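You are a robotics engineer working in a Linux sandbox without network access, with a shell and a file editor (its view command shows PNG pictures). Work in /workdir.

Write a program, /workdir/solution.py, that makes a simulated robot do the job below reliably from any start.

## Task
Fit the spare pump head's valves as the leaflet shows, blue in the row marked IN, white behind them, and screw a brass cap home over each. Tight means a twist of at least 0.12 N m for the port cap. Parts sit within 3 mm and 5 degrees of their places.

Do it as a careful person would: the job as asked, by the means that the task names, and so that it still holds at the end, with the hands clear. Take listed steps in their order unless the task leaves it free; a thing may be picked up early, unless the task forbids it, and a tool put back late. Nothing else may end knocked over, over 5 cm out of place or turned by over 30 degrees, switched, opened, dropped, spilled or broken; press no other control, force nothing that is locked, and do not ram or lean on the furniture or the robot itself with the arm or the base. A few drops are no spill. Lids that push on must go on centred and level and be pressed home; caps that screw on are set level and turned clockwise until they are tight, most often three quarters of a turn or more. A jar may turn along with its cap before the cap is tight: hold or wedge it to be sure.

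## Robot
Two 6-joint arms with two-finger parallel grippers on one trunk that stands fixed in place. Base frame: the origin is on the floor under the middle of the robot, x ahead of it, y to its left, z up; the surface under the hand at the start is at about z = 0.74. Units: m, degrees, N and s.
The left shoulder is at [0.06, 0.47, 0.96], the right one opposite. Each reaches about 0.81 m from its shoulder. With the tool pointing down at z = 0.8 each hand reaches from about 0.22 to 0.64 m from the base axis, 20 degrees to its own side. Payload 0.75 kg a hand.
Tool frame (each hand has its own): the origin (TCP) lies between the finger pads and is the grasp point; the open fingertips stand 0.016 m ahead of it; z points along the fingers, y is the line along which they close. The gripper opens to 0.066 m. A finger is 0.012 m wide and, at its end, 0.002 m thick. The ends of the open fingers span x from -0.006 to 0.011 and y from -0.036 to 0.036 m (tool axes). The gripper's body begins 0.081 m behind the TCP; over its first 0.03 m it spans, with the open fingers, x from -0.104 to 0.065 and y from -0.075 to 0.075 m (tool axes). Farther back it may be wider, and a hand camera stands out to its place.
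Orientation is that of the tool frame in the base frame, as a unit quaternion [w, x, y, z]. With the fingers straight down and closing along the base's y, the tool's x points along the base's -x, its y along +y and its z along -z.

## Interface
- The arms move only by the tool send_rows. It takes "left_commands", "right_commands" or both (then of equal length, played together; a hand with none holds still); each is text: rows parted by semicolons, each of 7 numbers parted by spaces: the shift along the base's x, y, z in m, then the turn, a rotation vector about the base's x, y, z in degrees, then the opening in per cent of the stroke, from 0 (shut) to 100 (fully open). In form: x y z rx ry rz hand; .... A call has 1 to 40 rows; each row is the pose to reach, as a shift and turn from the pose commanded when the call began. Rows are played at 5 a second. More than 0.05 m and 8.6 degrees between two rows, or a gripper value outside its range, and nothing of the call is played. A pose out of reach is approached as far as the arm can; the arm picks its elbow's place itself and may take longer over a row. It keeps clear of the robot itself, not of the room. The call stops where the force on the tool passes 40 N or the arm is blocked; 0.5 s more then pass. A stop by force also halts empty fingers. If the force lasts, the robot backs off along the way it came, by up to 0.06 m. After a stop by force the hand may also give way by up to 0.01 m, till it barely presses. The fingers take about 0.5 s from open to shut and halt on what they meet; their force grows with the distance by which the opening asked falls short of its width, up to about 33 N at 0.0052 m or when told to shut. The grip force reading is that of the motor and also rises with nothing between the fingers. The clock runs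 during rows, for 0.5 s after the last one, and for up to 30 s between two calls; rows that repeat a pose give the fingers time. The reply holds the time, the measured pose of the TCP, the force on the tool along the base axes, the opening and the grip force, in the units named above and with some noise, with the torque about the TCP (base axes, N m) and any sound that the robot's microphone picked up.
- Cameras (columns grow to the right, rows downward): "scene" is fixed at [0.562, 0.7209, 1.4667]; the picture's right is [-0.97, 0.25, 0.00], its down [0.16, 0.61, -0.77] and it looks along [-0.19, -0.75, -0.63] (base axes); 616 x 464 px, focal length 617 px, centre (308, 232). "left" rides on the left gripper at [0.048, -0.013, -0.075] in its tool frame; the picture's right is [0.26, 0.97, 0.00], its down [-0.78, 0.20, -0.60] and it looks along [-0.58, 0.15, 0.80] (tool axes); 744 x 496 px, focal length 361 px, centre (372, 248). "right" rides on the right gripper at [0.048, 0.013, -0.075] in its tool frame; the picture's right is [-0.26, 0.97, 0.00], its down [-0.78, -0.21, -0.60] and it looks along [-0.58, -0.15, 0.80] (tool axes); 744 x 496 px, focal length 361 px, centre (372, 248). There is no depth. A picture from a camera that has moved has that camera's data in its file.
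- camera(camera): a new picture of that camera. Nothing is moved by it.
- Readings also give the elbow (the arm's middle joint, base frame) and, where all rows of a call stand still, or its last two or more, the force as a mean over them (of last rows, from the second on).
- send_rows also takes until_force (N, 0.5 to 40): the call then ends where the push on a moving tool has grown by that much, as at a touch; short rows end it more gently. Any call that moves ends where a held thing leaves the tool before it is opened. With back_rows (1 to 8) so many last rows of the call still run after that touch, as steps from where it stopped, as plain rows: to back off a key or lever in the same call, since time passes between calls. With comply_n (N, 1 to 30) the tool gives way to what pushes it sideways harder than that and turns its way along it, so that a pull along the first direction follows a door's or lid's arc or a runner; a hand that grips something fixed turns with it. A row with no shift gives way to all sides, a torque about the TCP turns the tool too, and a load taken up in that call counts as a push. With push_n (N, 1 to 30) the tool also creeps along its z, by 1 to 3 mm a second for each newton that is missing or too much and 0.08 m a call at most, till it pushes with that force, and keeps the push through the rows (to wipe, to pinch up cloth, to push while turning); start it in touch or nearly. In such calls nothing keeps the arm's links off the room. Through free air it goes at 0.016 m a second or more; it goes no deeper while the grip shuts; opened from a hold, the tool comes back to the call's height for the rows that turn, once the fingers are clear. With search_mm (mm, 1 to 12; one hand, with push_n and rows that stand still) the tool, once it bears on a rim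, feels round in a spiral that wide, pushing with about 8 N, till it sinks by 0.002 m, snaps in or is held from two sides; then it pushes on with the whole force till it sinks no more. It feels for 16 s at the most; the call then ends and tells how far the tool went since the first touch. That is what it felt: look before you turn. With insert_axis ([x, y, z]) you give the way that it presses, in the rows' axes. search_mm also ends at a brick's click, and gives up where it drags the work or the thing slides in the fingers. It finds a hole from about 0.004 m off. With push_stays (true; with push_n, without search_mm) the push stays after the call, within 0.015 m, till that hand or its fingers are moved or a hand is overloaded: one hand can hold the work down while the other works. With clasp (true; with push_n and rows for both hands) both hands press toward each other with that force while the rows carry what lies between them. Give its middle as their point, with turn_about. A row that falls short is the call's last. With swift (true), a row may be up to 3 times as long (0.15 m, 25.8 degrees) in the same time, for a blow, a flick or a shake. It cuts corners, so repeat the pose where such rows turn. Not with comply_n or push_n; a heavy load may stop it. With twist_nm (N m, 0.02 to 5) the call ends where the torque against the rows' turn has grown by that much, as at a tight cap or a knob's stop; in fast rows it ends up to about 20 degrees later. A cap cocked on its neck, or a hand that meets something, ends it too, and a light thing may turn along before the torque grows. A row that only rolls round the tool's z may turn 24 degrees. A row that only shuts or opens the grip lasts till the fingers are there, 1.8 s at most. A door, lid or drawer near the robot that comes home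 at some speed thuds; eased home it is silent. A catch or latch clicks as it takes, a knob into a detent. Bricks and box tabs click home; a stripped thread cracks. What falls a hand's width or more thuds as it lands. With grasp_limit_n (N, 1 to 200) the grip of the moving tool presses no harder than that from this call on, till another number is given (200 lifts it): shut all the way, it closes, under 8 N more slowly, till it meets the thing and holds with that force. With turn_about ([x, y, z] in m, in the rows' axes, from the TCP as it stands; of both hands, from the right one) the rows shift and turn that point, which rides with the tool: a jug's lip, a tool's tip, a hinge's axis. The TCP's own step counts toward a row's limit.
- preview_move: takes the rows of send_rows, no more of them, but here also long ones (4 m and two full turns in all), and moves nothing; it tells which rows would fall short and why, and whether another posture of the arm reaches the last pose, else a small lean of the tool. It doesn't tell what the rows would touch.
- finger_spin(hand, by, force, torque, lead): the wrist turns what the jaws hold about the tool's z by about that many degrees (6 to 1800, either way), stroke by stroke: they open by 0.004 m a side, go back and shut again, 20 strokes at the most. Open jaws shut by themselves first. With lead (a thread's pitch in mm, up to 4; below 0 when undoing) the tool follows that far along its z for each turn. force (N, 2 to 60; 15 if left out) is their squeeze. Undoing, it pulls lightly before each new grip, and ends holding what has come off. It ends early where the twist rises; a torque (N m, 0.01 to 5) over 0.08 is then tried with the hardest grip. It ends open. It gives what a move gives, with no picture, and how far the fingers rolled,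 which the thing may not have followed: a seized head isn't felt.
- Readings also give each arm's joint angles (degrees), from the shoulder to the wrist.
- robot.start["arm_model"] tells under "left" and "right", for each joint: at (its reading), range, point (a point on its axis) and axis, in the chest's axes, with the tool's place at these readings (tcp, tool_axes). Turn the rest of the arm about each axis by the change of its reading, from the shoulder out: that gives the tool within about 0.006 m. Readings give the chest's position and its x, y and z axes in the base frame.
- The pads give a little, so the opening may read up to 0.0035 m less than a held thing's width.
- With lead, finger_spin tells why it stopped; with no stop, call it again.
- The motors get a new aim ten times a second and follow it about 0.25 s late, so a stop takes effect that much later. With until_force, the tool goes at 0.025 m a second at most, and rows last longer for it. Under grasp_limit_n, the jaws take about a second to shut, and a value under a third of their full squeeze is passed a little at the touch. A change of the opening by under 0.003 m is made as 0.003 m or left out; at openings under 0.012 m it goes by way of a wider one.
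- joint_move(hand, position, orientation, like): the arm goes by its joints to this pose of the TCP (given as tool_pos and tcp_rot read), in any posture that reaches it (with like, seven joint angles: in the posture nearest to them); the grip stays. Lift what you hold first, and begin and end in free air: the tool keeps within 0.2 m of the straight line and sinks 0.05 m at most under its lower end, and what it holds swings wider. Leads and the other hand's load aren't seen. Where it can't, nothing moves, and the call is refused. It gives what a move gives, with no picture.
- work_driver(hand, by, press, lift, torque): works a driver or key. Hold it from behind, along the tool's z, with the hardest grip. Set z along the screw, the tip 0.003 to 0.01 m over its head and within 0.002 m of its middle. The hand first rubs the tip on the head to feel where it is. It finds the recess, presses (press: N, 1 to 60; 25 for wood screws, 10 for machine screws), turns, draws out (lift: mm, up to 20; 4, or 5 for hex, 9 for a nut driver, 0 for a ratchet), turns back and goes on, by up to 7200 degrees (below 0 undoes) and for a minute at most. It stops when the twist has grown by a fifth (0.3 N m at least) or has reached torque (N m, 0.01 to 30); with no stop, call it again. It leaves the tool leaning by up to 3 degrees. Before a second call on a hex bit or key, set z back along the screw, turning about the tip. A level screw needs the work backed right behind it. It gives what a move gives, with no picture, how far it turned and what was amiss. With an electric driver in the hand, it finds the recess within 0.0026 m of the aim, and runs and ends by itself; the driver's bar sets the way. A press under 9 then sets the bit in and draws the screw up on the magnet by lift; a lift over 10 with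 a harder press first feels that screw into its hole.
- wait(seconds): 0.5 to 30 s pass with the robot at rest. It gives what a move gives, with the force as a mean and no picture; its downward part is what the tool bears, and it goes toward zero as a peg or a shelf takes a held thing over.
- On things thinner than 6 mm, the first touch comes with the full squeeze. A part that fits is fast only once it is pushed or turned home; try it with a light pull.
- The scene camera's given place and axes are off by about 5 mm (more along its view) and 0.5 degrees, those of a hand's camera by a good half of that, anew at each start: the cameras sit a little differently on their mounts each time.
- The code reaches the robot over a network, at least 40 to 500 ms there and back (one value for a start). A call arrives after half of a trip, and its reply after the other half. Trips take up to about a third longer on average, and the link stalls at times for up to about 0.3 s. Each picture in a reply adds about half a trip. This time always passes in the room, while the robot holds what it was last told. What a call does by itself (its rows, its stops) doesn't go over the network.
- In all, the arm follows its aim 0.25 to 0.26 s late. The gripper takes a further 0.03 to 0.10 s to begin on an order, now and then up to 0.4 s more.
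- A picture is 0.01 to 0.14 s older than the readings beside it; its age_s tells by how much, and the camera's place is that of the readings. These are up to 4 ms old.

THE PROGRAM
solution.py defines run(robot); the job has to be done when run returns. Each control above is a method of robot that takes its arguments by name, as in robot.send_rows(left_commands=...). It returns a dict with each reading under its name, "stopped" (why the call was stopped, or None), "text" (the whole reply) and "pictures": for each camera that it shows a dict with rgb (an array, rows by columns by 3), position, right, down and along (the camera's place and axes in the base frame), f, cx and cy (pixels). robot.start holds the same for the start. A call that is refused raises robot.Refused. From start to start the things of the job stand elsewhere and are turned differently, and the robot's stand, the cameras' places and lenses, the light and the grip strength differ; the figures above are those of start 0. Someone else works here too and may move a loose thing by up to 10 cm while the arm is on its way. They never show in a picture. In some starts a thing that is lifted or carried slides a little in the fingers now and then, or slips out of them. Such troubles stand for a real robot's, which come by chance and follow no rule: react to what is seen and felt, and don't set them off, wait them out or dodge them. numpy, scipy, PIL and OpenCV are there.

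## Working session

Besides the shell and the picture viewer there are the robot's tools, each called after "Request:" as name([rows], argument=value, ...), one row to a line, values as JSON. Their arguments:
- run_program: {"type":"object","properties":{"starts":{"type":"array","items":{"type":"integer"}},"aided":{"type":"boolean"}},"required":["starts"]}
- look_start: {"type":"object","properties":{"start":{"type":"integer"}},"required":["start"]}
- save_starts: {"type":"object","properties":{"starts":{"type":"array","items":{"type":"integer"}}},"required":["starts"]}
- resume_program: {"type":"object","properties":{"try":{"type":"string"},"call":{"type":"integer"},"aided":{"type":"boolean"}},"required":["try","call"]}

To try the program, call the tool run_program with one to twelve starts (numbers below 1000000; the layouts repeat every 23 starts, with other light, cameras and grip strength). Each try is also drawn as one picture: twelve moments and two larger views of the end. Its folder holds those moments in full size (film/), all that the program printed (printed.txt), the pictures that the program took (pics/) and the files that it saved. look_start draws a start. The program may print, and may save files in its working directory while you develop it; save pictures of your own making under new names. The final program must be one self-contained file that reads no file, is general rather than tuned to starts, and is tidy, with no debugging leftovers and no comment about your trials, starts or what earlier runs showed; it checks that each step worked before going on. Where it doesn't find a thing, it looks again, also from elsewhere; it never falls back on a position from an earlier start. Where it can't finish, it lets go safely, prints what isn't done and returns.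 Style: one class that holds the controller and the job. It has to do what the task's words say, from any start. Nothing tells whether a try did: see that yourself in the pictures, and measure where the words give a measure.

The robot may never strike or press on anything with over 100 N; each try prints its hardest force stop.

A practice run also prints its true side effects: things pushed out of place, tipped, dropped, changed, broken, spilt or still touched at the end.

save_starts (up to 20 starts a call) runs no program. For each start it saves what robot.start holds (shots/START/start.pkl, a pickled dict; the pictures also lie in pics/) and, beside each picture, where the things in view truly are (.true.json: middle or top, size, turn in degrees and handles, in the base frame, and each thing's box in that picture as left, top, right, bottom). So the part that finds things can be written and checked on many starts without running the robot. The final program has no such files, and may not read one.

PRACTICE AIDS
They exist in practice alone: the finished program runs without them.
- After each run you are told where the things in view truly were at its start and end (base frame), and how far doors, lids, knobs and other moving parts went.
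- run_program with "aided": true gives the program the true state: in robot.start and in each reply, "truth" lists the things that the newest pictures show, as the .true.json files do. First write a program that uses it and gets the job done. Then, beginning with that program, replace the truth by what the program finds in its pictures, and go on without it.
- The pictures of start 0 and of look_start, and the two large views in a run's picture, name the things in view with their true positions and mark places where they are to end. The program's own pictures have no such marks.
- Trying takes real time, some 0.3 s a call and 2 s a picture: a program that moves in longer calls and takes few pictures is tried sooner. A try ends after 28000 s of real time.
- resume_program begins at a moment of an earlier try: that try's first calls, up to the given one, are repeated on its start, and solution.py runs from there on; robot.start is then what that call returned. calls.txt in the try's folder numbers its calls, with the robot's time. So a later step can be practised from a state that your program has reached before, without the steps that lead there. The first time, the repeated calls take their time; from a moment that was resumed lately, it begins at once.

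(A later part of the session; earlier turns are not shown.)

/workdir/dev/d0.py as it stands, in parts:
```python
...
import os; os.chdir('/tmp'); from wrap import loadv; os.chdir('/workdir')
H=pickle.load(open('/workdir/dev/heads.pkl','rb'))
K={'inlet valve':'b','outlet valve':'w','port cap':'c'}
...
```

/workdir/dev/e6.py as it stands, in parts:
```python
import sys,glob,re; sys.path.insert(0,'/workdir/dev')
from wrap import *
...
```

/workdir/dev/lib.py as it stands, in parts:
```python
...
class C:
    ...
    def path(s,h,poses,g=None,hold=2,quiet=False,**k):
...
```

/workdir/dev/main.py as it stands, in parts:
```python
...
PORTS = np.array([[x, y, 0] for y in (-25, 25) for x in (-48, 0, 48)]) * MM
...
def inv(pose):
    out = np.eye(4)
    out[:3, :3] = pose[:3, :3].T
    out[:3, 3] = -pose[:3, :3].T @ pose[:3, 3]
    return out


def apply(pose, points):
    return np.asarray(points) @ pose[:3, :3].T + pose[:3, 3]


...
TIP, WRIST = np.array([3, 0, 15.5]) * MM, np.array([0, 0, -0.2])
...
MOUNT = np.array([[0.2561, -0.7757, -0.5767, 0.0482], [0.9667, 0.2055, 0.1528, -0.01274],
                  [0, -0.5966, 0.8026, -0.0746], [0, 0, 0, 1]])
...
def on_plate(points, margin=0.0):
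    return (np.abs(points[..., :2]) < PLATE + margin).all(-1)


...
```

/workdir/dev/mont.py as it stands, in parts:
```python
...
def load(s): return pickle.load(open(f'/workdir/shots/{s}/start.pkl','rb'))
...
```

Request:
run_program(starts=[82,83,84,85,86,87,88,89,90,91,92,93])

```text
start 82: the program ran to its end; ended at 1174 s after 544 calls; force stops 0; side effects: none; picture: runs/031_start82/film.png
truly, at the start (base frame, m): inlet valve middle [0.576, 0.158, 0.753], turned -130.0 degrees; inlet valve middle [0.653, 0.128, 0.753], turned -120.0 degrees; inlet valve middle [0.661, 0.078, 0.753], turned -82.0 degrees; outlet valve middle [0.358, -0.048, 0.753], turned -51.0 degrees; outlet valve middle [0.398, -0.084, 0.753], turned -110.0 degrees; outlet valve middle [0.457, -0.136, 0.753], turned -70.0 degrees; port cap middle [0.474, 0.253, 0.751], turned -104.0 degrees; port cap middle [0.436, 0.196, 0.751], turned -115.0 degrees; port cap middle [0.47, 0.154, 0.751], turned -144.0 degrees; port cap middle [0.386, 0.102, 0.751], turned -108.0 degrees; port cap middle [0.358, 0.04, 0.751], turned 85.0 degrees; port cap middle [0.316, 0.002, 0.751], turned 143.0 degrees; brown mailer right inner wall middle [0.63, 0.341, 0.741], turned to -0.0 degrees (shut 90.0, open 0.0); nozzle kit box middle [0.612, 0.23, 0.75], turned -42.0 degrees; brown mailer right front ear middle [0.63, 0.456, 0.741], turned to -0.0 degrees (shut 90.0, open 0.0); brown mailer right wall top middle [0.654, 0.365, 0.741], turned to -0.0 degrees (shut 90.0, open 0.0)
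truly, at the end (base frame, m): port cap middle [0.486, 0.04, 0.784], turned -113.0 degrees; port cap middle [0.52, 0.074, 0.784], turned -139.0 degrees; port cap middle [0.452, 0.007, 0.784], turned -146.0 degrees; port cap middle [0.487, -0.029, 0.784], turned -83.0 degrees; port cap middle [0.555, 0.039, 0.784], turned 175.0 degrees; port cap middle [0.521, 0.005, 0.784], turned -121.0 degrees; tap lever middle [0.465, -0.489, 1.02], turned to -0.0 degrees (shut 0.0, open 90.0)
truly, parts that move: brown mailer right inner wall turns from 90 (shut) to 0 (open) degrees: -0 at the start, -0 to -0 on the way, -0 at the end; brown mailer right front ear turns from 90 (shut) to 0 (open) degrees: -0 at the start, -0 to -0 on the way, -0 at the end; brown mailer right wall top turns from 90 (shut) to 0 (open) degrees: -0 at the start, -0 to -0 on the way, -0 at the end; brown mailer right back ear turns from 90 (shut) to 0 (open) degrees: 0 at the start, 0 to 0 on the way, 0 at the end; brown mailer right lid wing turns from 90 (shut) to 0 (open) degrees: 0 at the start, 0 to 0 on the way, 0 at the end; brown mailer right outer wall turns from 90 (shut) to 0 (open) degrees: -0 at the start, -0 to -0 on the way, -0 at the end; tap lever turns from 0 (shut) to 90 (open) degrees: -0 at the start, -0 to -0 on the way, -0 at the end
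All six valves are fitted and all six caps are tight.

start 83: the program ran to its end; ended at 1127 s after 531 calls; force stops 0; side effects: none; picture: runs/031_start83/film.png
truly, at the start (base frame, m): inlet valve middle [0.568, 0.15, 0.753], turned 55.0 degrees; inlet valve middle [0.609, 0.107, 0.753], turned -116.0 degrees; inlet valve middle [0.661, 0.079, 0.753], turned -90.0 degrees; outlet valve middle [0.318, -0.028, 0.753], turned 51.0 degrees; outlet valve middle [0.409, -0.123, 0.753], turned -111.0 degrees; outlet valve middle [0.463, -0.156, 0.753], turned -56.0 degrees; port cap middle [0.548, 0.21, 0.751], turned -125.0 degrees; port cap middle [0.407, 0.177, 0.751], turned -146.0 degrees; port cap middle [0.5, 0.159, 0.751], turned -146.0 degrees; port cap middle [0.375, 0.118, 0.751], turned -156.0 degrees; port cap middle [0.357, 0.024, 0.751], turned -130.0 degrees; port cap middle [0.292, 0.045, 0.751], turned -125.0 degrees; nozzle kit box middle [0.612, 0.23, 0.75], turned -42.0 degrees; brown mailer right inner wall middle [0.63, 0.34, 0.741], turned to -0.0 degrees (shut 90.0, open 0.0); leaflet middle [0.717, -0.097, 0.873], turned -135.0 degrees; brown mailer right wall top middle [0.654, 0.364, 0.741], turned to -0.0 degrees (shut 90.0, open 0.0)
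truly, at the end (base frame, m): port cap middle [0.486, 0.04, 0.784], turned -112.0 degrees; port cap middle [0.555, 0.039, 0.784], turned -72.0 degrees; port cap middle [0.521, 0.005, 0.784], turned -62.0 degrees; port cap middle [0.452, 0.006, 0.784], turned -142.0 degrees; port cap middle [0.487, -0.029, 0.784], turned -103.0 degrees; port cap middle [0.52, 0.074, 0.784], turned -17.0 degrees; tap lever middle [0.465, -0.489, 1.02], turned to -0.0 degrees (shut 0.0, open 90.0)
truly, parts that move: brown mailer right inner wall turns from 90 (shut) to 0 (open) degrees: -0 at the start, -0 to -0 on the way, -0 at the end; brown mailer right wall top turns from 90 (shut) to 0 (open) degrees: -0 at the start, -0 to -0 on the way, -0 at the end; brown mailer right lid wing turns from 90 (shut) to 0 (open) degrees: 0 at the start, 0 to 0 on the way, 0 at the end; brown mailer right outer wall turns from 90 (shut) to 0 (open) degrees: -0 at the start, -0 to -0 on the way, -0 at the end; brown mailer right back ear turns from 90 (shut) to 0 (open) degrees: 0 at the start, 0 to 0 on the way, 0 at the end; tap lever turns from 0 (shut) to 90 (open) degrees: -0 at the start, -0 to -0 on the way, -0 at the end
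All six valves are fitted and all six caps are tight.

start 84: the program ran to its end; ended at 1126 s after 521 calls; force stops 0; side effects: none; picture: runs/031_start84/film.png
truly, at the start (base frame, m): inlet valve middle [0.57, 0.168, 0.753], turned 115.0 degrees; inlet valve middle [0.671, 0.135, 0.753], turned -125.0 degrees; inlet valve middle [0.616, 0.094, 0.753], turned -88.0 degrees; outlet valve middle [0.363, -0.028, 0.753], turned -167.0 degrees; outlet valve middle [0.391, -0.067, 0.753], turned -124.0 degrees; outlet valve middle [0.416, -0.133, 0.753], turned 111.0 degrees; port cap middle [0.401, 0.204, 0.751], turned -175.0 degrees; port cap middle [0.53, 0.219, 0.751], turned -129.0 degrees; port cap middle [0.481, 0.181, 0.751], turned -132.0 degrees; port cap middle [0.436, 0.133, 0.751], turned -112.0 degrees; port cap middle [0.354, 0.065, 0.751], turned -148.0 degrees; port cap middle [0.309, 0.106, 0.751], turned -167.0 degrees; leaflet middle [0.682, -0.107, 0.873], turned -131.0 degrees; nozzle kit box middle [0.612, 0.23, 0.75], turned -42.0 degrees; brown mailer right inner wall middle [0.63, 0.34, 0.741], turned to -0.0 degrees (shut 90.0, open 0.0); brown mailer right wall top middle [0.654, 0.364, 0.741], turned to -0.0 degrees (shut 90.0, open 0.0)
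truly, at the end (base frame, m): port cap middle [0.452, 0.006, 0.784], turned 155.0 degrees; port cap middle [0.521, 0.005, 0.784], turned -60.0 degrees; port cap middle [0.487, -0.029, 0.784], turned -88.0 degrees; port cap middle [0.555, 0.039, 0.784], turned -131.0 degrees; port cap middle [0.486, 0.04, 0.784], turned -110.0 degrees; port cap middle [0.52, 0.074, 0.784], turned -77.0 degrees; tap lever middle [0.465, -0.489, 1.02], turned to -0.0 degrees (shut 0.0, open 90.0)
truly, parts that move: brown mailer right inner wall turns from 90 (shut) to 0 (open) degrees: -0 at the start, -0 to -0 on the way, -0 at the end; brown mailer right wall top turns from 90 (shut) to 0 (open) degrees: -0 at the start, -0 to -0 on the way, -0 at the end; brown mailer right back ear turns from 90 (shut) to 0 (open) degrees: 0 at the start, 0 to 0 on the way, 0 at the end; brown mailer right lid wing turns from 90 (shut) to 0 (open) degrees: 0 at the start, 0 to 0 on the way, 0 at the end; brown mailer right outer wall turns from 90 (shut) to 0 (open) degrees: -0 at the start, -0 to -0 on the way, -0 at the end; tap lever turns from 0 (shut) to 90 (open) degrees: -0 at the start, -0 to -0 on the way, -0 at the end
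All six valves are fitted and all six caps are tight.

start 85: the program ran to its end; ended at 1205 s after 563 calls; force stops 0; side effects: none; picture: runs/031_start85/film.png
truly, at the start (base frame, m): inlet valve middle [0.576, 0.236, 0.753], turned -119.0 degrees; inlet valve middle [0.609, 0.168, 0.753], turned -108.0 degrees; inlet valve middle [0.671, 0.247, 0.753], turned 31.0 degrees; outlet valve middle [0.352, 0.003, 0.753], turned -151.0 degrees; outlet valve middle [0.408, -0.031, 0.753], turned -128.0 degrees; outlet valve middle [0.462, -0.078, 0.753], turned -96.0 degrees; port cap middle [0.446, 0.272, 0.751], turned -120.0 degrees; port cap middle [0.525, 0.259, 0.751], turned -136.0 degrees; port cap middle [0.363, 0.185, 0.751], turned -162.0 degrees; port cap middle [0.413, 0.225, 0.751], turned 51.0 degrees; port cap middle [0.34, 0.117, 0.751], turned 150.0 degrees; port cap middle [0.312, 0.051, 0.751], turned -32.0 degrees; nozzle kit box middle [0.612, 0.301, 0.75], turned -42.0 degrees; brown mailer right inner wall middle [0.63, 0.411, 0.741], turned to -0.0 degrees (shut 90.0, open 0.0); brown mailer right wall top middle [0.654, 0.435, 0.741], turned to -0.0 degrees (shut 90.0, open 0.0); brown mailer right front ear middle [0.63, 0.526, 0.741], turned to -0.0 degrees (shut 90.0, open 0.0)
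truly, at the end (base frame, m): port cap middle [0.452, 0.077, 0.784], turned -38.0 degrees; port cap middle [0.555, 0.11, 0.784], turned -134.0 degrees; port cap middle [0.52, 0.145, 0.784], turned -79.0 degrees; port cap middle [0.486, 0.111, 0.784], turned 136.0 degrees; port cap middle [0.487, 0.042, 0.784], turned -114.0 degrees; port cap middle [0.521, 0.076, 0.784], turned 6.0 degrees; tap lever middle [0.465, -0.418, 1.02], turned to -0.0 degrees (shut 0.0, open 90.0)
truly, parts that move: brown mailer right inner wall turns from 90 (shut) to 0 (open) degrees: -0 at the start, -0 to -0 on the way, -0 at the end; brown mailer right wall top turns from 90 (shut) to 0 (open) degrees: -0 at the start, -0 to -0 on the way, -0 at the end; brown mailer right front ear turns from 90 (shut) to 0 (open) degrees: -0 at the start, -0 to -0 on the way, -0 at the end; tap lever turns from 0 (shut) to 90 (open) degrees: -0 at the start, -0 to -0 on the way, -0 at the end; brown mailer right back ear turns from 90 (shut) to 0 (open) degrees: 0 at the start, 0 to 0 on the way, 0 at the end; brown mailer right lid wing turns from 90 (shut) to 0 (open) degrees: 0 at the start, 0 to 0 on the way, 0 at the end
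Setback: a cap does not screw down level and tight.
All six valves are fitted and all six caps are tight.

start 86: the program ran to its end; ended at 1326 s after 564 calls; force stops 0; side effects: none; picture: runs/031_start86/film.png
truly, at the start (base frame, m): inlet valve middle [0.594, 0.168, 0.753], turned -129.0 degrees; inlet valve middle [0.622, 0.136, 0.753], turned -108.0 degrees; inlet valve middle [0.691, 0.115, 0.753], turned -84.0 degrees; outlet valve middle [0.316, -0.034, 0.753], turned -102.0 degrees; outlet valve middle [0.388, -0.059, 0.753], turned -106.0 degrees; outlet valve middle [0.474, -0.146, 0.753], turned -76.0 degrees; port cap middle [0.54, 0.198, 0.751], turned -99.0 degrees; port cap middle [0.374, 0.154, 0.751], turned -148.0 degrees; port cap middle [0.436, 0.124, 0.751], turned -128.0 degrees; port cap middle [0.396, 0.084, 0.751], turned -129.0 degrees; port cap middle [0.342, 0.052, 0.751], turned -110.0 degrees; port cap middle [0.247, 0.084, 0.751], turned 101.0 degrees; nozzle kit box middle [0.612, 0.23, 0.75], turned -42.0 degrees; brown mailer right inner wall middle [0.63, 0.34, 0.741], turned to -0.0 degrees (shut 90.0, open 0.0); tap lever middle [0.465, -0.489, 1.02], turned to -0.0 degrees (shut 0.0, open 90.0)
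truly, at the end (base frame, m): port cap middle [0.486, 0.04, 0.784], turned -85.0 degrees; port cap middle [0.521, 0.005, 0.784], turned -65.0 degrees; port cap middle [0.452, 0.006, 0.784], turned -24.0 degrees; port cap middle [0.555, 0.039, 0.784], turned -132.0 degrees; port cap middle [0.487, -0.029, 0.784], turned -101.0 degrees; port cap middle [0.52, 0.074, 0.784], turned -111.0 degrees; tap lever middle [0.465, -0.489, 1.02], turned to -0.0 degrees (shut 0.0, open 90.0)
truly, parts that move: brown mailer right inner wall turns from 90 (shut) to 0 (open) degrees: -0 at the start, -0 to -0 on the way, -0 at the end; tap lever turns from 0 (shut) to 90 (open) degrees: -0 at the start, -0 to -0 on the way, -0 at the end; brown mailer right wall top turns from 90 (shut) to 0 (open) degrees: -0 at the start, -0 to -0 on the way, -0 at the end; brown mailer right back ear turns from 90 (shut) to 0 (open) degrees: 0 at the start, 0 to 0 on the way, 0 at the end; brown mailer right lid wing turns from 90 (shut) to 0 (open) degrees: 0 at the start, 0 to 0 on the way, 0 at the end; brown mailer right outer wall turns from 90 (shut) to 0 (open) degrees: -0 at the start, -0 to -0 on the way, -0 at the end; brown mailer right front ear turns from 90 (shut) to 0 (open) degrees: -0 at the start, -0 to -0 on the way, -0 at the end
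Setback: a cap has moved.
All six valves are fitted and all six caps are tight.

start 87: the program ran to its end; ended at 1100 s after 509 calls; force stops 0; side effects: none; picture: runs/031_start87/film.png
truly, at the start (base frame, m): inlet valve middle [0.512, -0.115, 0.753], turned -177.0 degrees; inlet valve middle [0.623, -0.206, 0.753], turned -176.0 degrees; inlet valve middle [0.647, -0.25, 0.753], turned 45.0 degrees; outlet valve middle [0.349, -0.132, 0.753], turned 143.0 degrees; outlet valve middle [0.37, -0.341, 0.753], turned 166.0 degrees; outlet valve middle [0.303, -0.301, 0.753], turned -94.0 degrees; port cap middle [0.532, -0.037, 0.751], turned 175.0 degrees; port cap middle [0.636, -0.11, 0.751], turned -24.0 degrees; port cap middle [0.466, -0.07, 0.751], turned 170.0 degrees; port cap middle [0.462, -0.127, 0.751], turned 173.0 degrees; port cap middle [0.401, -0.071, 0.751], turned -164.0 degrees; port cap middle [0.304, -0.101, 0.751], turned -89.0 degrees; leaflet middle [0.491, -0.476, 0.873], turned -178.0 degrees; nozzle kit box middle [0.695, -0.17, 0.75], turned -87.0 degrees
truly, at the end (base frame, m): outlet valve middle [0.424, -0.265, 0.773], turned 118.0 degrees; port cap middle [0.52, -0.265, 0.784], turned 161.0 degrees; port cap middle [0.52, -0.215, 0.784], turned 65.0 degrees; port cap middle [0.424, -0.215, 0.784], turned -174.0 degrees; port cap middle [0.424, -0.265, 0.784], turned 177.0 degrees; port cap middle [0.472, -0.215, 0.784], turned 159.0 degrees; port cap middle [0.472, -0.265, 0.784], turned -121.0 degrees; leaflet middle [0.491, -0.476, 0.873], turned -178.0 degrees
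truly, parts that move: brown mailer right inner wall turns from 90 (shut) to 0 (open) degrees: -0 at the start, -0 to -0 on the way, -0 at the end; brown mailer right wall top turns from 90 (shut) to 0 (open) degrees: -0 at the start, -0 to -0 on the way, -0 at the end; brown mailer right outer wall turns from 90 (shut) to 0 (open) degrees: -0 at the start, -0 to -0 on the way, -0 at the end; brown mailer right back ear turns from 90 (shut) to 0 (open) degrees: 0 at the start, 0 to 0 on the way, 0 at the end; brown mailer right lid wing turns from 90 (shut) to 0 (open) degrees: 0 at the start, 0 to 0 on the way, 0 at the end
All six valves are fitted and all six caps are tight.

start 88: the program ran to its end; ended at 1264 s after 566 calls; force stops 0; side effects: none; picture: runs/031_start88/film.png
truly, at the start (base frame, m): inlet valve middle [0.531, 0.206, 0.753], turned -109.0 degrees; inlet valve middle [0.6, 0.24, 0.753], turned -130.0 degrees; inlet valve middle [0.625, -0.004, 0.753], turned -79.0 degrees; outlet valve middle [0.401, 0.007, 0.753], turned -149.0 degrees; outlet valve middle [0.437, -0.051, 0.753], turned -144.0 degrees; outlet valve middle [0.591, -0.049, 0.753], turned -87.0 degrees; port cap middle [0.514, 0.278, 0.751], turned -134.0 degrees; port cap middle [0.461, 0.213, 0.751], turned -128.0 degrees; port cap middle [0.485, 0.15, 0.751], turned -137.0 degrees; port cap middle [0.412, 0.129, 0.751], turned -139.0 degrees; port cap middle [0.37, 0.088, 0.751], turned -129.0 degrees; port cap middle [0.335, 0.158, 0.751], turned -157.0 degrees; nozzle kit box middle [0.647, 0.265, 0.75], turned -42.0 degrees; brown mailer right inner wall middle [0.666, 0.376, 0.741], turned to -0.0 degrees (shut 90.0, open 0.0); brown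 mailer right wall top middle [0.69, 0.4, 0.741], turned to -0.0 degrees (shut 90.0, open 0.0); brown mailer right front ear middle [0.665, 0.491, 0.741], turned to -0.0 degrees (shut 90.0, open 0.0)
truly, at the end (base frame, m): port cap middle [0.487, 0.042, 0.784], turned -145.0 degrees; port cap middle [0.555, 0.11, 0.784], turned -77.0 degrees; port cap middle [0.523, 0.006, 0.784], turned -66.0 degrees; port cap middle [0.59, 0.074, 0.784], turned 174.0 degrees; port cap middle [0.556, 0.04, 0.784], turned -119.0 degrees; port cap middle [0.521, 0.076, 0.784], turned -50.0 degrees; tap lever middle [0.5, -0.454, 1.02], turned to -0.0 degrees (shut 0.0, open 90.0)
truly, parts that move: brown mailer right inner wall turns from 90 (shut) to 0 (open) degrees: -0 at the start, -0 to -0 on the way, -0 at the end; brown mailer right wall top turns from 90 (shut) to 0 (open) degrees: -0 at the start, -0 to -0 on the way, -0 at the end; brown mailer right front ear turns from 90 (shut) to 0 (open) degrees: -0 at the start, -0 to -0 on the way, -0 at the end; tap lever turns from 0 (shut) to 90 (open) degrees: -0 at the start, -0 to -0 on the way, -0 at the end; brown mailer right lid wing turns from 90 (shut) to 0 (open) degrees: 0 at the start, 0 to 0 on the way, 0 at the end; brown mailer right outer wall turns from 90 (shut) to 0 (open) degrees: -0 at the start, -0 to -0 on the way, -0 at the end
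All six valves are fitted and all six caps are tight.

start 89: the program ran to its end; ended at 1217 s after 541 calls; force stops 0; side effects: none; picture: runs/031_start89/film.png
truly, at the start (base frame, m): inlet valve middle [0.603, 0.217, 0.753], turned -100.0 degrees; inlet valve middle [0.652, 0.173, 0.753], turned -92.0 degrees; inlet valve middle [0.664, 0.12, 0.753], turned -83.0 degrees; outlet valve middle [0.406, -0.01, 0.753], turned -78.0 degrees; outlet valve middle [0.442, -0.053, 0.753], turned -107.0 degrees; outlet valve middle [0.481, -0.1, 0.753], turned -103.0 degrees; port cap middle [0.438, 0.27, 0.751], turned -174.0 degrees; port cap middle [0.54, 0.236, 0.751], turned -173.0 degrees; port cap middle [0.513, 0.185, 0.751], turned 125.0 degrees; port cap middle [0.429, 0.133, 0.751], turned -35.0 degrees; port cap middle [0.377, 0.105, 0.751], turned 123.0 degrees; port cap middle [0.354, 0.019, 0.751], turned -174.0 degrees; leaflet middle [0.7, -0.076, 0.873], turned -132.0 degrees; tap lever middle [0.5, -0.454, 1.02], turned to -0.0 degrees (shut 0.0, open 90.0)
truly, at the end (base frame, m): port cap middle [0.487, 0.042, 0.784], turned 154.0 degrees; port cap middle [0.555, 0.11, 0.784], turned -137.0 degrees; port cap middle [0.59, 0.074, 0.784], turned 111.0 degrees; port cap middle [0.556, 0.04, 0.784], turned 56.0 degrees; port cap middle [0.523, 0.006, 0.784], turned 113.0 degrees; port cap middle [0.521, 0.076, 0.784], turned -113.0 degrees; tap lever middle [0.5, -0.454, 1.02], turned to -0.0 degrees (shut 0.0, open 90.0)
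truly, parts that move: tap lever turns from 0 (shut) to 90 (open) degrees: -0 at the start, -0 to -0 on the way, -0 at the end; brown mailer right inner wall turns from 90 (shut) to 0 (open) degrees: -0 at the start, -0 to -0 on the way, -0 at the end; brown mailer right wall top turns from 90 (shut) to 0 (open) degrees: -0 at the start, -0 to -0 on the way, -0 at the end; brown mailer right back ear turns from 90 (shut) to 0 (open) degrees: 0 at the start, 0 to 0 on the way, 0 at the end; brown mailer right outer wall turns from 90 (shut) to 0 (open) degrees: -0 at the start, -0 to -0 on the way, -0 at the end
All six valves are fitted and all six caps are tight.

start 90: the program ran to its end; ended at 1241 s after 574 calls; force stops 1, the hardest at 40 N; side effects: none; picture: runs/031_start90/film.png
truly, at the start (base frame, m): inlet valve middle [0.626, 0.214, 0.753], turned -129.0 degrees; inlet valve middle [0.668, 0.128, 0.753], turned -34.0 degrees; inlet valve middle [0.703, 0.151, 0.753], turned -125.0 degrees; outlet valve middle [0.382, -0.011, 0.753], turned -146.0 degrees; outlet valve middle [0.435, -0.055, 0.753], turned -91.0 degrees; outlet valve middle [0.485, -0.079, 0.753], turned -67.0 degrees; port cap middle [0.453, 0.283, 0.751], turned 74.0 degrees; port cap middle [0.582, 0.237, 0.751], turned -137.0 degrees; port cap middle [0.47, 0.201, 0.751], turned -106.0 degrees; port cap middle [0.408, 0.153, 0.751], turned -50.0 degrees; port cap middle [0.438, 0.108, 0.751], turned -46.0 degrees; port cap middle [0.325, 0.173, 0.751], turned -145.0 degrees; leaflet middle [0.741, -0.074, 0.873], turned -131.0 degrees; tap lever middle [0.5, -0.453, 1.02], turned to -0.0 degrees (shut 0.0, open 90.0)
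truly, at the end (base frame, m): port cap middle [0.521, 0.076, 0.784], turned 69.0 degrees; port cap middle [0.556, 0.041, 0.784], turned -59.0 degrees; port cap middle [0.523, 0.007, 0.784], turned -120.0 degrees; port cap middle [0.59, 0.074, 0.784], turned -67.0 degrees; port cap middle [0.555, 0.11, 0.784], turned -16.0 degrees; port cap middle [0.487, 0.042, 0.784], turned -168.0 degrees; tap lever middle [0.5, -0.453, 1.02], turned to -0.0 degrees (shut 0.0, open 90.0)
truly, parts that move: tap lever turns from 0 (shut) to 90 (open) degrees: -0 at the start, -0 to -0 on the way, -0 at the end; brown mailer right inner wall turns from 90 (shut) to 0 (open) degrees: -0 at the start, -0 to -0 on the way, -0 at the end; brown mailer right wall top turns from 90 (shut) to 0 (open) degrees: -0 at the start, -0 to -0 on the way, -0 at the end; brown mailer right back ear turns from 90 (shut) to 0 (open) degrees: 0 at the start, 0 to 0 on the way, 0 at the end; brown mailer right lid wing turns from 90 (shut) to 0 (open) degrees: 0 at the start, 0 to 0 on the way, 0 at the end; brown mailer right outer wall turns from 90 (shut) to 0 (open) degrees: -0 at the start, -0 to -0 on the way, -0 at the end; brown mailer right front ear turns from 90 (shut) to 0 (open) degrees: -0 at the start, -0 to -0 on the way, -0 at the end
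Setback: a cap has moved.
All six valves are fitted and all six caps are tight.

start 91: the program ran to its end; ended at 1148 s after 522 calls; force stops 0; side effects: none; picture: runs/031_start91/film.png
truly, at the start (base frame, m): inlet valve middle [0.56, 0.219, 0.753], turned -81.0 degrees; inlet valve middle [0.618, 0.19, 0.753], turned -112.0 degrees; inlet valve middle [0.682, 0.182, 0.753], turned -116.0 degrees; outlet valve middle [0.356, 0.036, 0.753], turned -125.0 degrees; outlet valve middle [0.512, -0.042, 0.753], turned -130.0 degrees; outlet valve middle [0.388, -0.02, 0.753], turned -98.0 degrees; port cap middle [0.45, 0.291, 0.751], turned -164.0 degrees; port cap middle [0.484, 0.225, 0.751], turned -126.0 degrees; port cap middle [0.353, 0.175, 0.751], turned -114.0 degrees; port cap middle [0.432, 0.171, 0.751], turned 40.0 degrees; port cap middle [0.371, 0.113, 0.751], turned 165.0 degrees; port cap middle [0.315, 0.08, 0.751], turned -156.0 degrees; nozzle kit box middle [0.612, 0.301, 0.75], turned -42.0 degrees; leaflet middle [0.727, -0.052, 0.873], turned -136.0 degrees; tap lever middle [0.465, -0.418, 1.02], turned to -0.0 degrees (shut 0.0, open 90.0); brown mailer right inner wall middle [0.63, 0.411, 0.741], turned to -0.0 degrees (shut 90.0, open 0.0)
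truly, at the end (base frame, m): port cap middle [0.52, 0.145, 0.784], turned 165.0 degrees; port cap middle [0.486, 0.111, 0.784], turned -106.0 degrees; port cap middle [0.452, 0.077, 0.784], turned -101.0 degrees; port cap middle [0.487, 0.042, 0.784], turned 131.0 degrees; port cap middle [0.521, 0.076, 0.784], turned -171.0 degrees; port cap middle [0.555, 0.11, 0.784], turned -76.0 degrees; tap lever middle [0.465, -0.418, 1.02], turned to -0.0 degrees (shut 0.0, open 90.0)
truly, parts that move: tap lever turns from 0 (shut) to 90 (open) degrees: -0 at the start, -0 to -0 on the way, -0 at the end; brown mailer right inner wall turns from 90 (shut) to 0 (open) degrees: -0 at the start, -0 to -0 on the way, -0 at the end; brown mailer right wall top turns from 90 (shut) to 0 (open) degrees: -0 at the start, -0 to -0 on the way, -0 at the end; brown mailer right lid wing turns from 90 (shut) to 0 (open) degrees: 0 at the start, 0 to 0 on the way, 0 at the end; brown mailer right back ear turns from 90 (shut) to 0 (open) degrees: 0 at the start, 0 to 0 on the way, 0 at the end
All six valves are fitted and all six caps are tight.

start 92: the program ran to its end; ended at 1082 s after 545 calls; force stops 0; side effects: none; picture: runs/031_start92/film.png
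truly, at the start (base frame, m): inlet valve middle [0.575, 0.165, 0.753], turned -171.0 degrees; inlet valve middle [0.614, 0.112, 0.753], turned -98.0 degrees; inlet valve middle [0.661, 0.085, 0.753], turned 91.0 degrees; outlet valve middle [0.428, -0.146, 0.753], turned -130.0 degrees; outlet valve middle [0.375, -0.048, 0.753], turned -83.0 degrees; outlet valve middle [0.413, -0.076, 0.753], turned -173.0 degrees; port cap middle [0.391, 0.196, 0.751], turned -135.0 degrees; port cap middle [0.478, 0.17, 0.751], turned 39.0 degrees; port cap middle [0.375, 0.127, 0.751], turned -136.0 degrees; port cap middle [0.436, 0.114, 0.751], turned 21.0 degrees; port cap middle [0.376, 0.028, 0.751], turned -169.0 degrees; port cap middle [0.306, 0.043, 0.751], turned -155.0 degrees; leaflet middle [0.693, -0.083, 0.873], turned -131.0 degrees; tap lever middle [0.465, -0.489, 1.02], turned to -0.0 degrees (shut 0.0, open 90.0)
truly, at the end (base frame, m): port cap middle [0.452, 0.007, 0.784], turned -85.0 degrees; port cap middle [0.521, 0.005, 0.784], turned 115.0 degrees; port cap middle [0.52, 0.074, 0.784], turned -134.0 degrees; port cap middle [0.486, 0.04, 0.784], turned 35.0 degrees; port cap middle [0.555, 0.039, 0.784], turned 169.0 degrees; port cap middle [0.487, -0.029, 0.784], turned -164.0 degrees; tap lever middle [0.465, -0.489, 1.02], turned to -0.0 degrees (shut 0.0, open 90.0)
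truly, parts that move: tap lever turns from 0 (shut) to 90 (open) degrees: -0 at the start, -0 to -0 on the way, -0 at the end; brown mailer right inner wall turns from 90 (shut) to 0 (open) degrees: -0 at the start, -0 to -0 on the way, -0 at the end; brown mailer right wall top turns from 90 (shut) to 0 (open) degrees: -0 at the start, -0 to -0 on the way, -0 at the end; brown mailer right lid wing turns from 90 (shut) to 0 (open) degrees: 0 at the start, 0 to 0 on the way, 0 at the end; brown mailer right outer wall turns from 90 (shut) to 0 (open) degrees: -0 at the start, -0 to -0 on the way, -0 at the end; brown mailer right back ear turns from 90 (shut) to 0 (open) degrees: 0 at the start, 0 to 0 on the way, 0 at the end
All six valves are fitted and all six caps are tight.

start 93: the program ran to its end; ended at 1518 s after 628 calls; force stops 0; side effects: none; picture: runs/031_start93/film.png
truly, at the start (base frame, m): inlet valve middle [0.664, 0.16, 0.753], turned -46.0 degrees; inlet valve middle [0.617, 0.125, 0.753], turned -95.0 degrees; inlet valve middle [0.679, 0.119, 0.753], turned -102.0 degrees; outlet valve middle [0.361, -0.021, 0.753], turned -139.0 degrees; outlet valve middle [0.385, -0.068, 0.753], turned -4.0 degrees; outlet valve middle [0.399, -0.121, 0.753], turned -75.0 degrees; port cap middle [0.376, 0.217, 0.751], turned 36.0 degrees; port cap middle [0.511, 0.193, 0.751], turned -150.0 degrees; port cap middle [0.429, 0.151, 0.751], turned -114.0 degrees; port cap middle [0.392, 0.072, 0.751], turned -138.0 degrees; port cap middle [0.317, 0.072, 0.751], turned -30.0 degrees; port cap middle [0.351, 0.123, 0.751], turned -168.0 degrees; leaflet middle [0.704, -0.107, 0.873], turned -144.0 degrees; nozzle kit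 box middle [0.612, 0.23, 0.75], turned -42.0 degrees
truly, at the end (base frame, m): port cap middle [0.487, -0.029, 0.784], turned -30.0 degrees; port cap middle [0.452, 0.006, 0.784], turned 159.0 degrees; port cap middle [0.521, 0.005, 0.784], turned -125.0 degrees; port cap middle [0.52, 0.074, 0.784], turned -165.0 degrees; port cap middle [0.486, 0.04, 0.784], turned -172.0 degrees; port cap middle [0.555, 0.039, 0.784], turned -73.0 degrees; tap lever middle [0.465, -0.489, 1.02], turned to -0.0 degrees (shut 0.0, open 90.0)
truly, parts that move: tap lever turns from 0 (shut) to 90 (open) degrees: -0 at the start, -0 to -0 on the way, -0 at the end; brown mailer right inner wall turns from 90 (shut) to 0 (open) degrees: -0 at the start, -0 to -0 on the way, -0 at the end; brown mailer right wall top turns from 90 (shut) to 0 (open) degrees: -0 at the start, -0 to -0 on the way, -0 at the end; brown mailer right back ear turns from 90 (shut) to 0 (open) degrees: 0 at the start, 0 to 0 on the way, 0 at the end; brown mailer right lid wing turns from 90 (shut) to 0 (open) degrees: 0 at the start, 0 to 0 on the way, 0 at the end; brown mailer right outer wall turns from 90 (shut) to 0 (open) degrees: -0 at the start, -0 to -0 on the way, -0 at the end
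Setback: the left arm was stopped: stopped in row 5 (left hand): the held thing left the tool; the commanded pose is now the measured one.
Setback: the left arm was stopped: stopped in row 9 (left hand): the held thing left the tool; the commanded pose is now the measured one.
Setback: a cap does not stand where it did.
Setback: a cap does not stand where it did.
All six valves are fitted and all six caps are tight.
```

```bash
cd /workdir; ls runs/031_start85 runs/031_start85/film; ls runs/031_start85/pics | head -5; ls runs/031_start85/pics | wc -l; cut -c1-160 runs/031_start85/calls.txt | sed -n '1,3p;150,156p'; cat runs/031_start85/pics/$(ls runs/031_start85/pics | grep json | sed -n 30p) | head -c 500
```

```text
runs/031_start85:
calls.txt
film
film.png
pics
printed.txt
solution.py

runs/031_start85/film:
00_0s.png
01_31s.png
02_82s.png
03_119s.png
04_170s.png
05_272s.png
06_382s.png
07_605s.png
08_712s.png
09_834s.png
10_1032s.png
11_1205s.png
000_left.json
000_left.png
000_right.json
000_right.png
000_scene.json
236
1 2.0 s send_rows
2 6.5 s send_rows
3 7.6 s camera
150 205.0 s send_rows
151 208.5 s send_rows
152 212.3 s send_rows
153 215.9 s send_rows
154 219.4 s send_rows
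155 223.0 s send_rows
156 226.5 s send_rows
{"position": [0.4722, 0.1112, 0.8656], "right": [-0.0703, 0.9895, -0.1264], "down": [0.4037, 0.1441, 0.9035], "along": [0.9122, 0.0125, -0.4096], "f": 361.1, "cx": 372.0, "cy": 248.0, "age_s": 0.045}
```

```bash
cd /workdir && cat > dev/rows.py <<'EOF'
"""the picture of the last valve check in each try of a run"""
import sys,glob,cv2,numpy as np
ims=[]
for d in sorted(glob.glob(f'runs/{sys.argv[1]}_start*')):
    fs=[f for f in sorted(glob.glob(d+'/pics/*.png')) if 'scene' not in f]
    def brass(f):
        im=cv2.imread(f).astype(int)[120:200,345:400]; return ((im[...,2]-im[...,0]>70)&(im[...,1]-im[...,0]>45)).mean()
    k=next(i for i in range(30,len(fs)) if brass(fs[i])>.5)
    im=cv2.imread(fs[k-2]); im=cv2.resize(im,(400,267),interpolation=cv2.INTER_AREA)
    cv2.putText(im,d[-2:]+' '+fs[k-2].split('/')[-1][:5],(4,16),0,.5,(0,255,255),1); ims.append(im)
ims+=[ims[0]*0]*(-len(ims)%3)
cv2.imwrite('view/a.png',np.vstack([np.hstack(ims[i:i+3]) for i in range(0,len(ims),3)]))
EOF
python3 dev/rows.py 031
```

```text
(no output)
```

View /workdir/view/a.png

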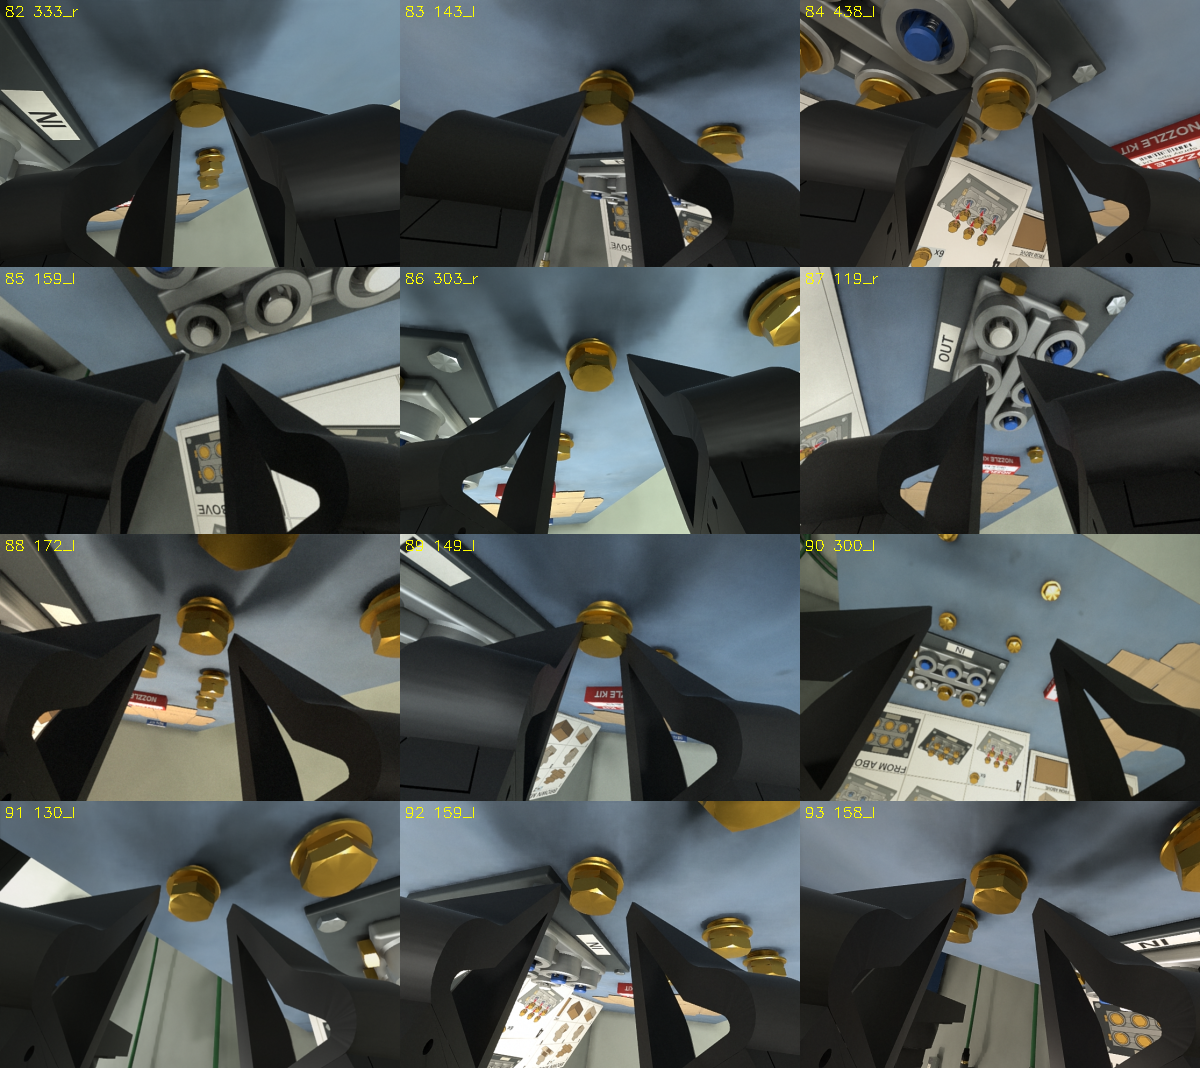

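```bash
cd /workdir && cat > dev/rows.py <<'EOF'
"""the check picture of each valve in each try of a run"""
import sys,glob,json; sys.path.insert(0,'/workdir/dev')
from main import *
rows=[]
for d in sorted(glob.glob(f'runs/{sys.argv[1]}_start*')):
    head=pickle_head=None; P=[]
    for f in sorted(glob.glob(d+'/pics/*.json')):
        if 'scene' in f: continue
        j=json.load(open(f)); side=1 if 'left' in f else -1; cam=np.eye(4); cam[:3]=np.array([j[k] for k in('right','down','along','position')]).T
        tool=cam@inv(np.diag([1,side,1,1])@MOUNT@np.diag([side,1,1,1])); P.append((f[:-4]+'png',apply(tool,TIP),tool[:3,2]))
    low=np.array([p for _,p,_ in P[len(P)//2:] if .775<p[2]<.81]); c=(np.percentile(low,3,0)+np.percentile(low,97,0))/2
    from mont import load
    import pickle; H=pickle.load(open('dev/heads.pkl','rb'))[int(d[-2:])%23]; H=np.array(H) if np.shape(H)==(4,4) else H['head']
    at=[bool(on_plate(apply(inv(H),p+z*(.785-p[2])/z[2]),-.015)) and p[2]<.87 for _,p,z in P]
    last=[i for i in range(5,len(P)-1) if at[i] and not at[i+1]][:7]; ims=[]
    for i in last:
        f,p,z=P[i]; q=apply(inv(H),p+z*(.785-p[2])/z[2]); port=np.linalg.norm(PORTS[:,:2]-q[:2],axis=1).argmin()
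        im=cv2.resize(cv2.imread(f)[30:230,272:472],(96,96),interpolation=cv2.INTER_AREA); cv2.putText(im,f'{d[-2:]} p{port}',(2,92),0,.42,(0,255,255),1); ims.append(im)
    rows.append(np.hstack(ims+[ims[0]*0]*(7-len(ims))))
h=len(rows)//2
cv2.imwrite('view/a.png',np.hstack([np.vstack(rows[:h]),np.vstack(rows[h:])]))
EOF
python3 dev/rows.py 031
```

```text
(no output)
```

View /workdir/view/a.png

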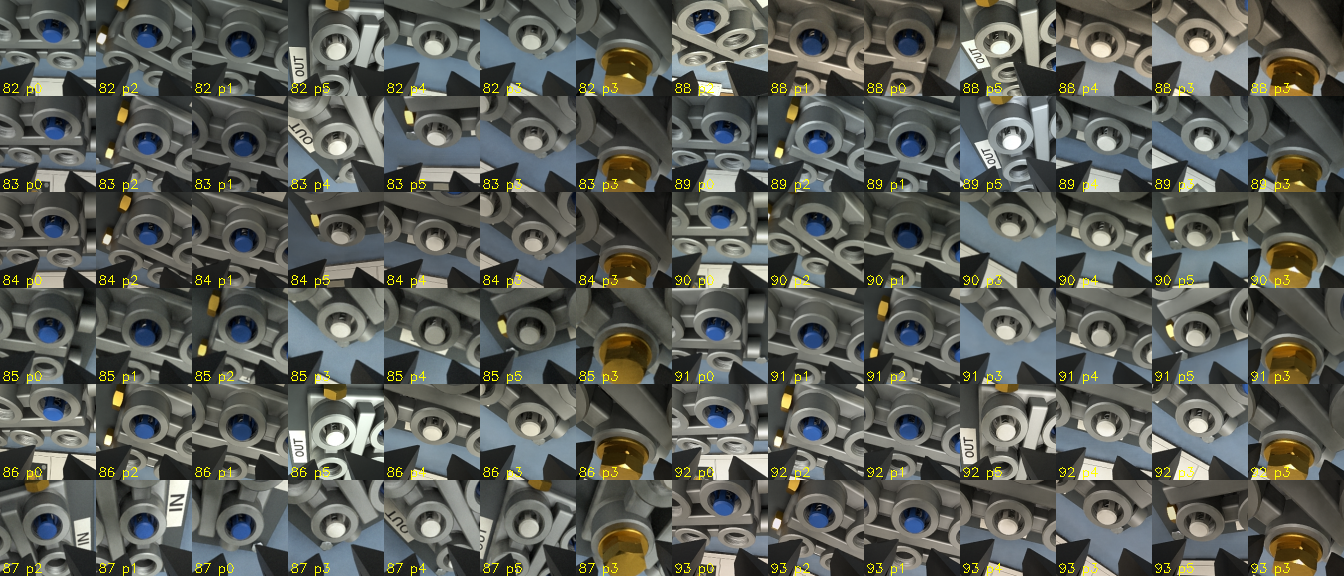

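```bash
cd /workdir && grep -vE "s (send_rows|camera)$" runs/031_start90/calls.txt runs/031_start85/calls.txt | head; python3 - <<'EOF'
import glob,json,cv2,numpy as np
d='runs/031_start85'; L=[l.split() for l in open(d+'/calls.txt')]
print(''.join('c' if l[3]=='camera' else ('.' if i==0 or float(l[1])-float(L[i-1][1])>2.5 else ',') for i,l in enumerate(L))[160:])
EOF
```

```text
......c........c.,,.,,,.,,,..,,.c,,,.,,c.,c.c.c,,,c.c,,,.c........c........c........c....,,,.,,,.c.,,.,,c.,c.c,c,,c.c,,,,,.c........c........c........c...,,.,,,.,,,.c.,,.,,c.,c.c.c,,c.c,,,.c........c........c........c.,,.,,,.,,,.,,,.c.,,.,,c,,c.c.,c,,c.c,,,,,.c........c........c........c.....,,.,,,.c,,,.,,c,,c.c.,c,,c.c,,,.c........c........c.......,c........c..,,c.,c.,c,,c.,c.,c,,,.,c.,c.,c.,c.,c,,.
```

```bash
cd /workdir && python3 - <<'EOF'
import glob,json,cv2,numpy as np
d='runs/031_start85'; fs=[f for f in sorted(glob.glob(d+'/pics/*.png'))][-15:]
ims=[]
for f in fs:
    im=cv2.resize(cv2.imread(f)[40:260,262:482],(240,240)); cv2.putText(im,f.split('/')[-1][:5],(4,16),0,.5,(0,255,255),1); ims.append(im)
cv2.imwrite('view/a.png',np.vstack([np.hstack(ims[i:i+5]) for i in (0,5,10)]))
EOF
tail -52 runs/031_start85/calls.txt | awk '{printf "%s:%s%s ",$1,$2,($4=="camera"?"c":"")}'
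```

```text
512:1104.4 513:1104.5c 514:1109.3 515:1112.1 516:1116.5 517:1119.2 518:1123.9 519:1126.5 520:1130.5 521:1133.2 522:1133.3c 523:1138.7 524:1141.8 525:1143.7 526:1145.6 527:1145.7c 528:1148.4 529:1150.5 530:1150.6c 531:1153.4 532:1155.4 533:1155.6c 534:1157.9 535:1160.0 536:1160.1c 537:1162.8 538:1164.9 539:1165.0c 540:1167.7 541:1169.8 542:1169.9c 543:1171.6 544:1172.6 545:1173.5 546:1176.5 547:1178.8 548:1178.9c 549:1182.1 550:1184.4 551:1184.5c 552:1187.2 553:1189.5 554:1189.6c 555:1192.6 556:1194.6 557:1194.8c 558:1197.4 559:1199.0 560:1199.2c 561:1200.7 562:1201.7 563:1205.3 
```

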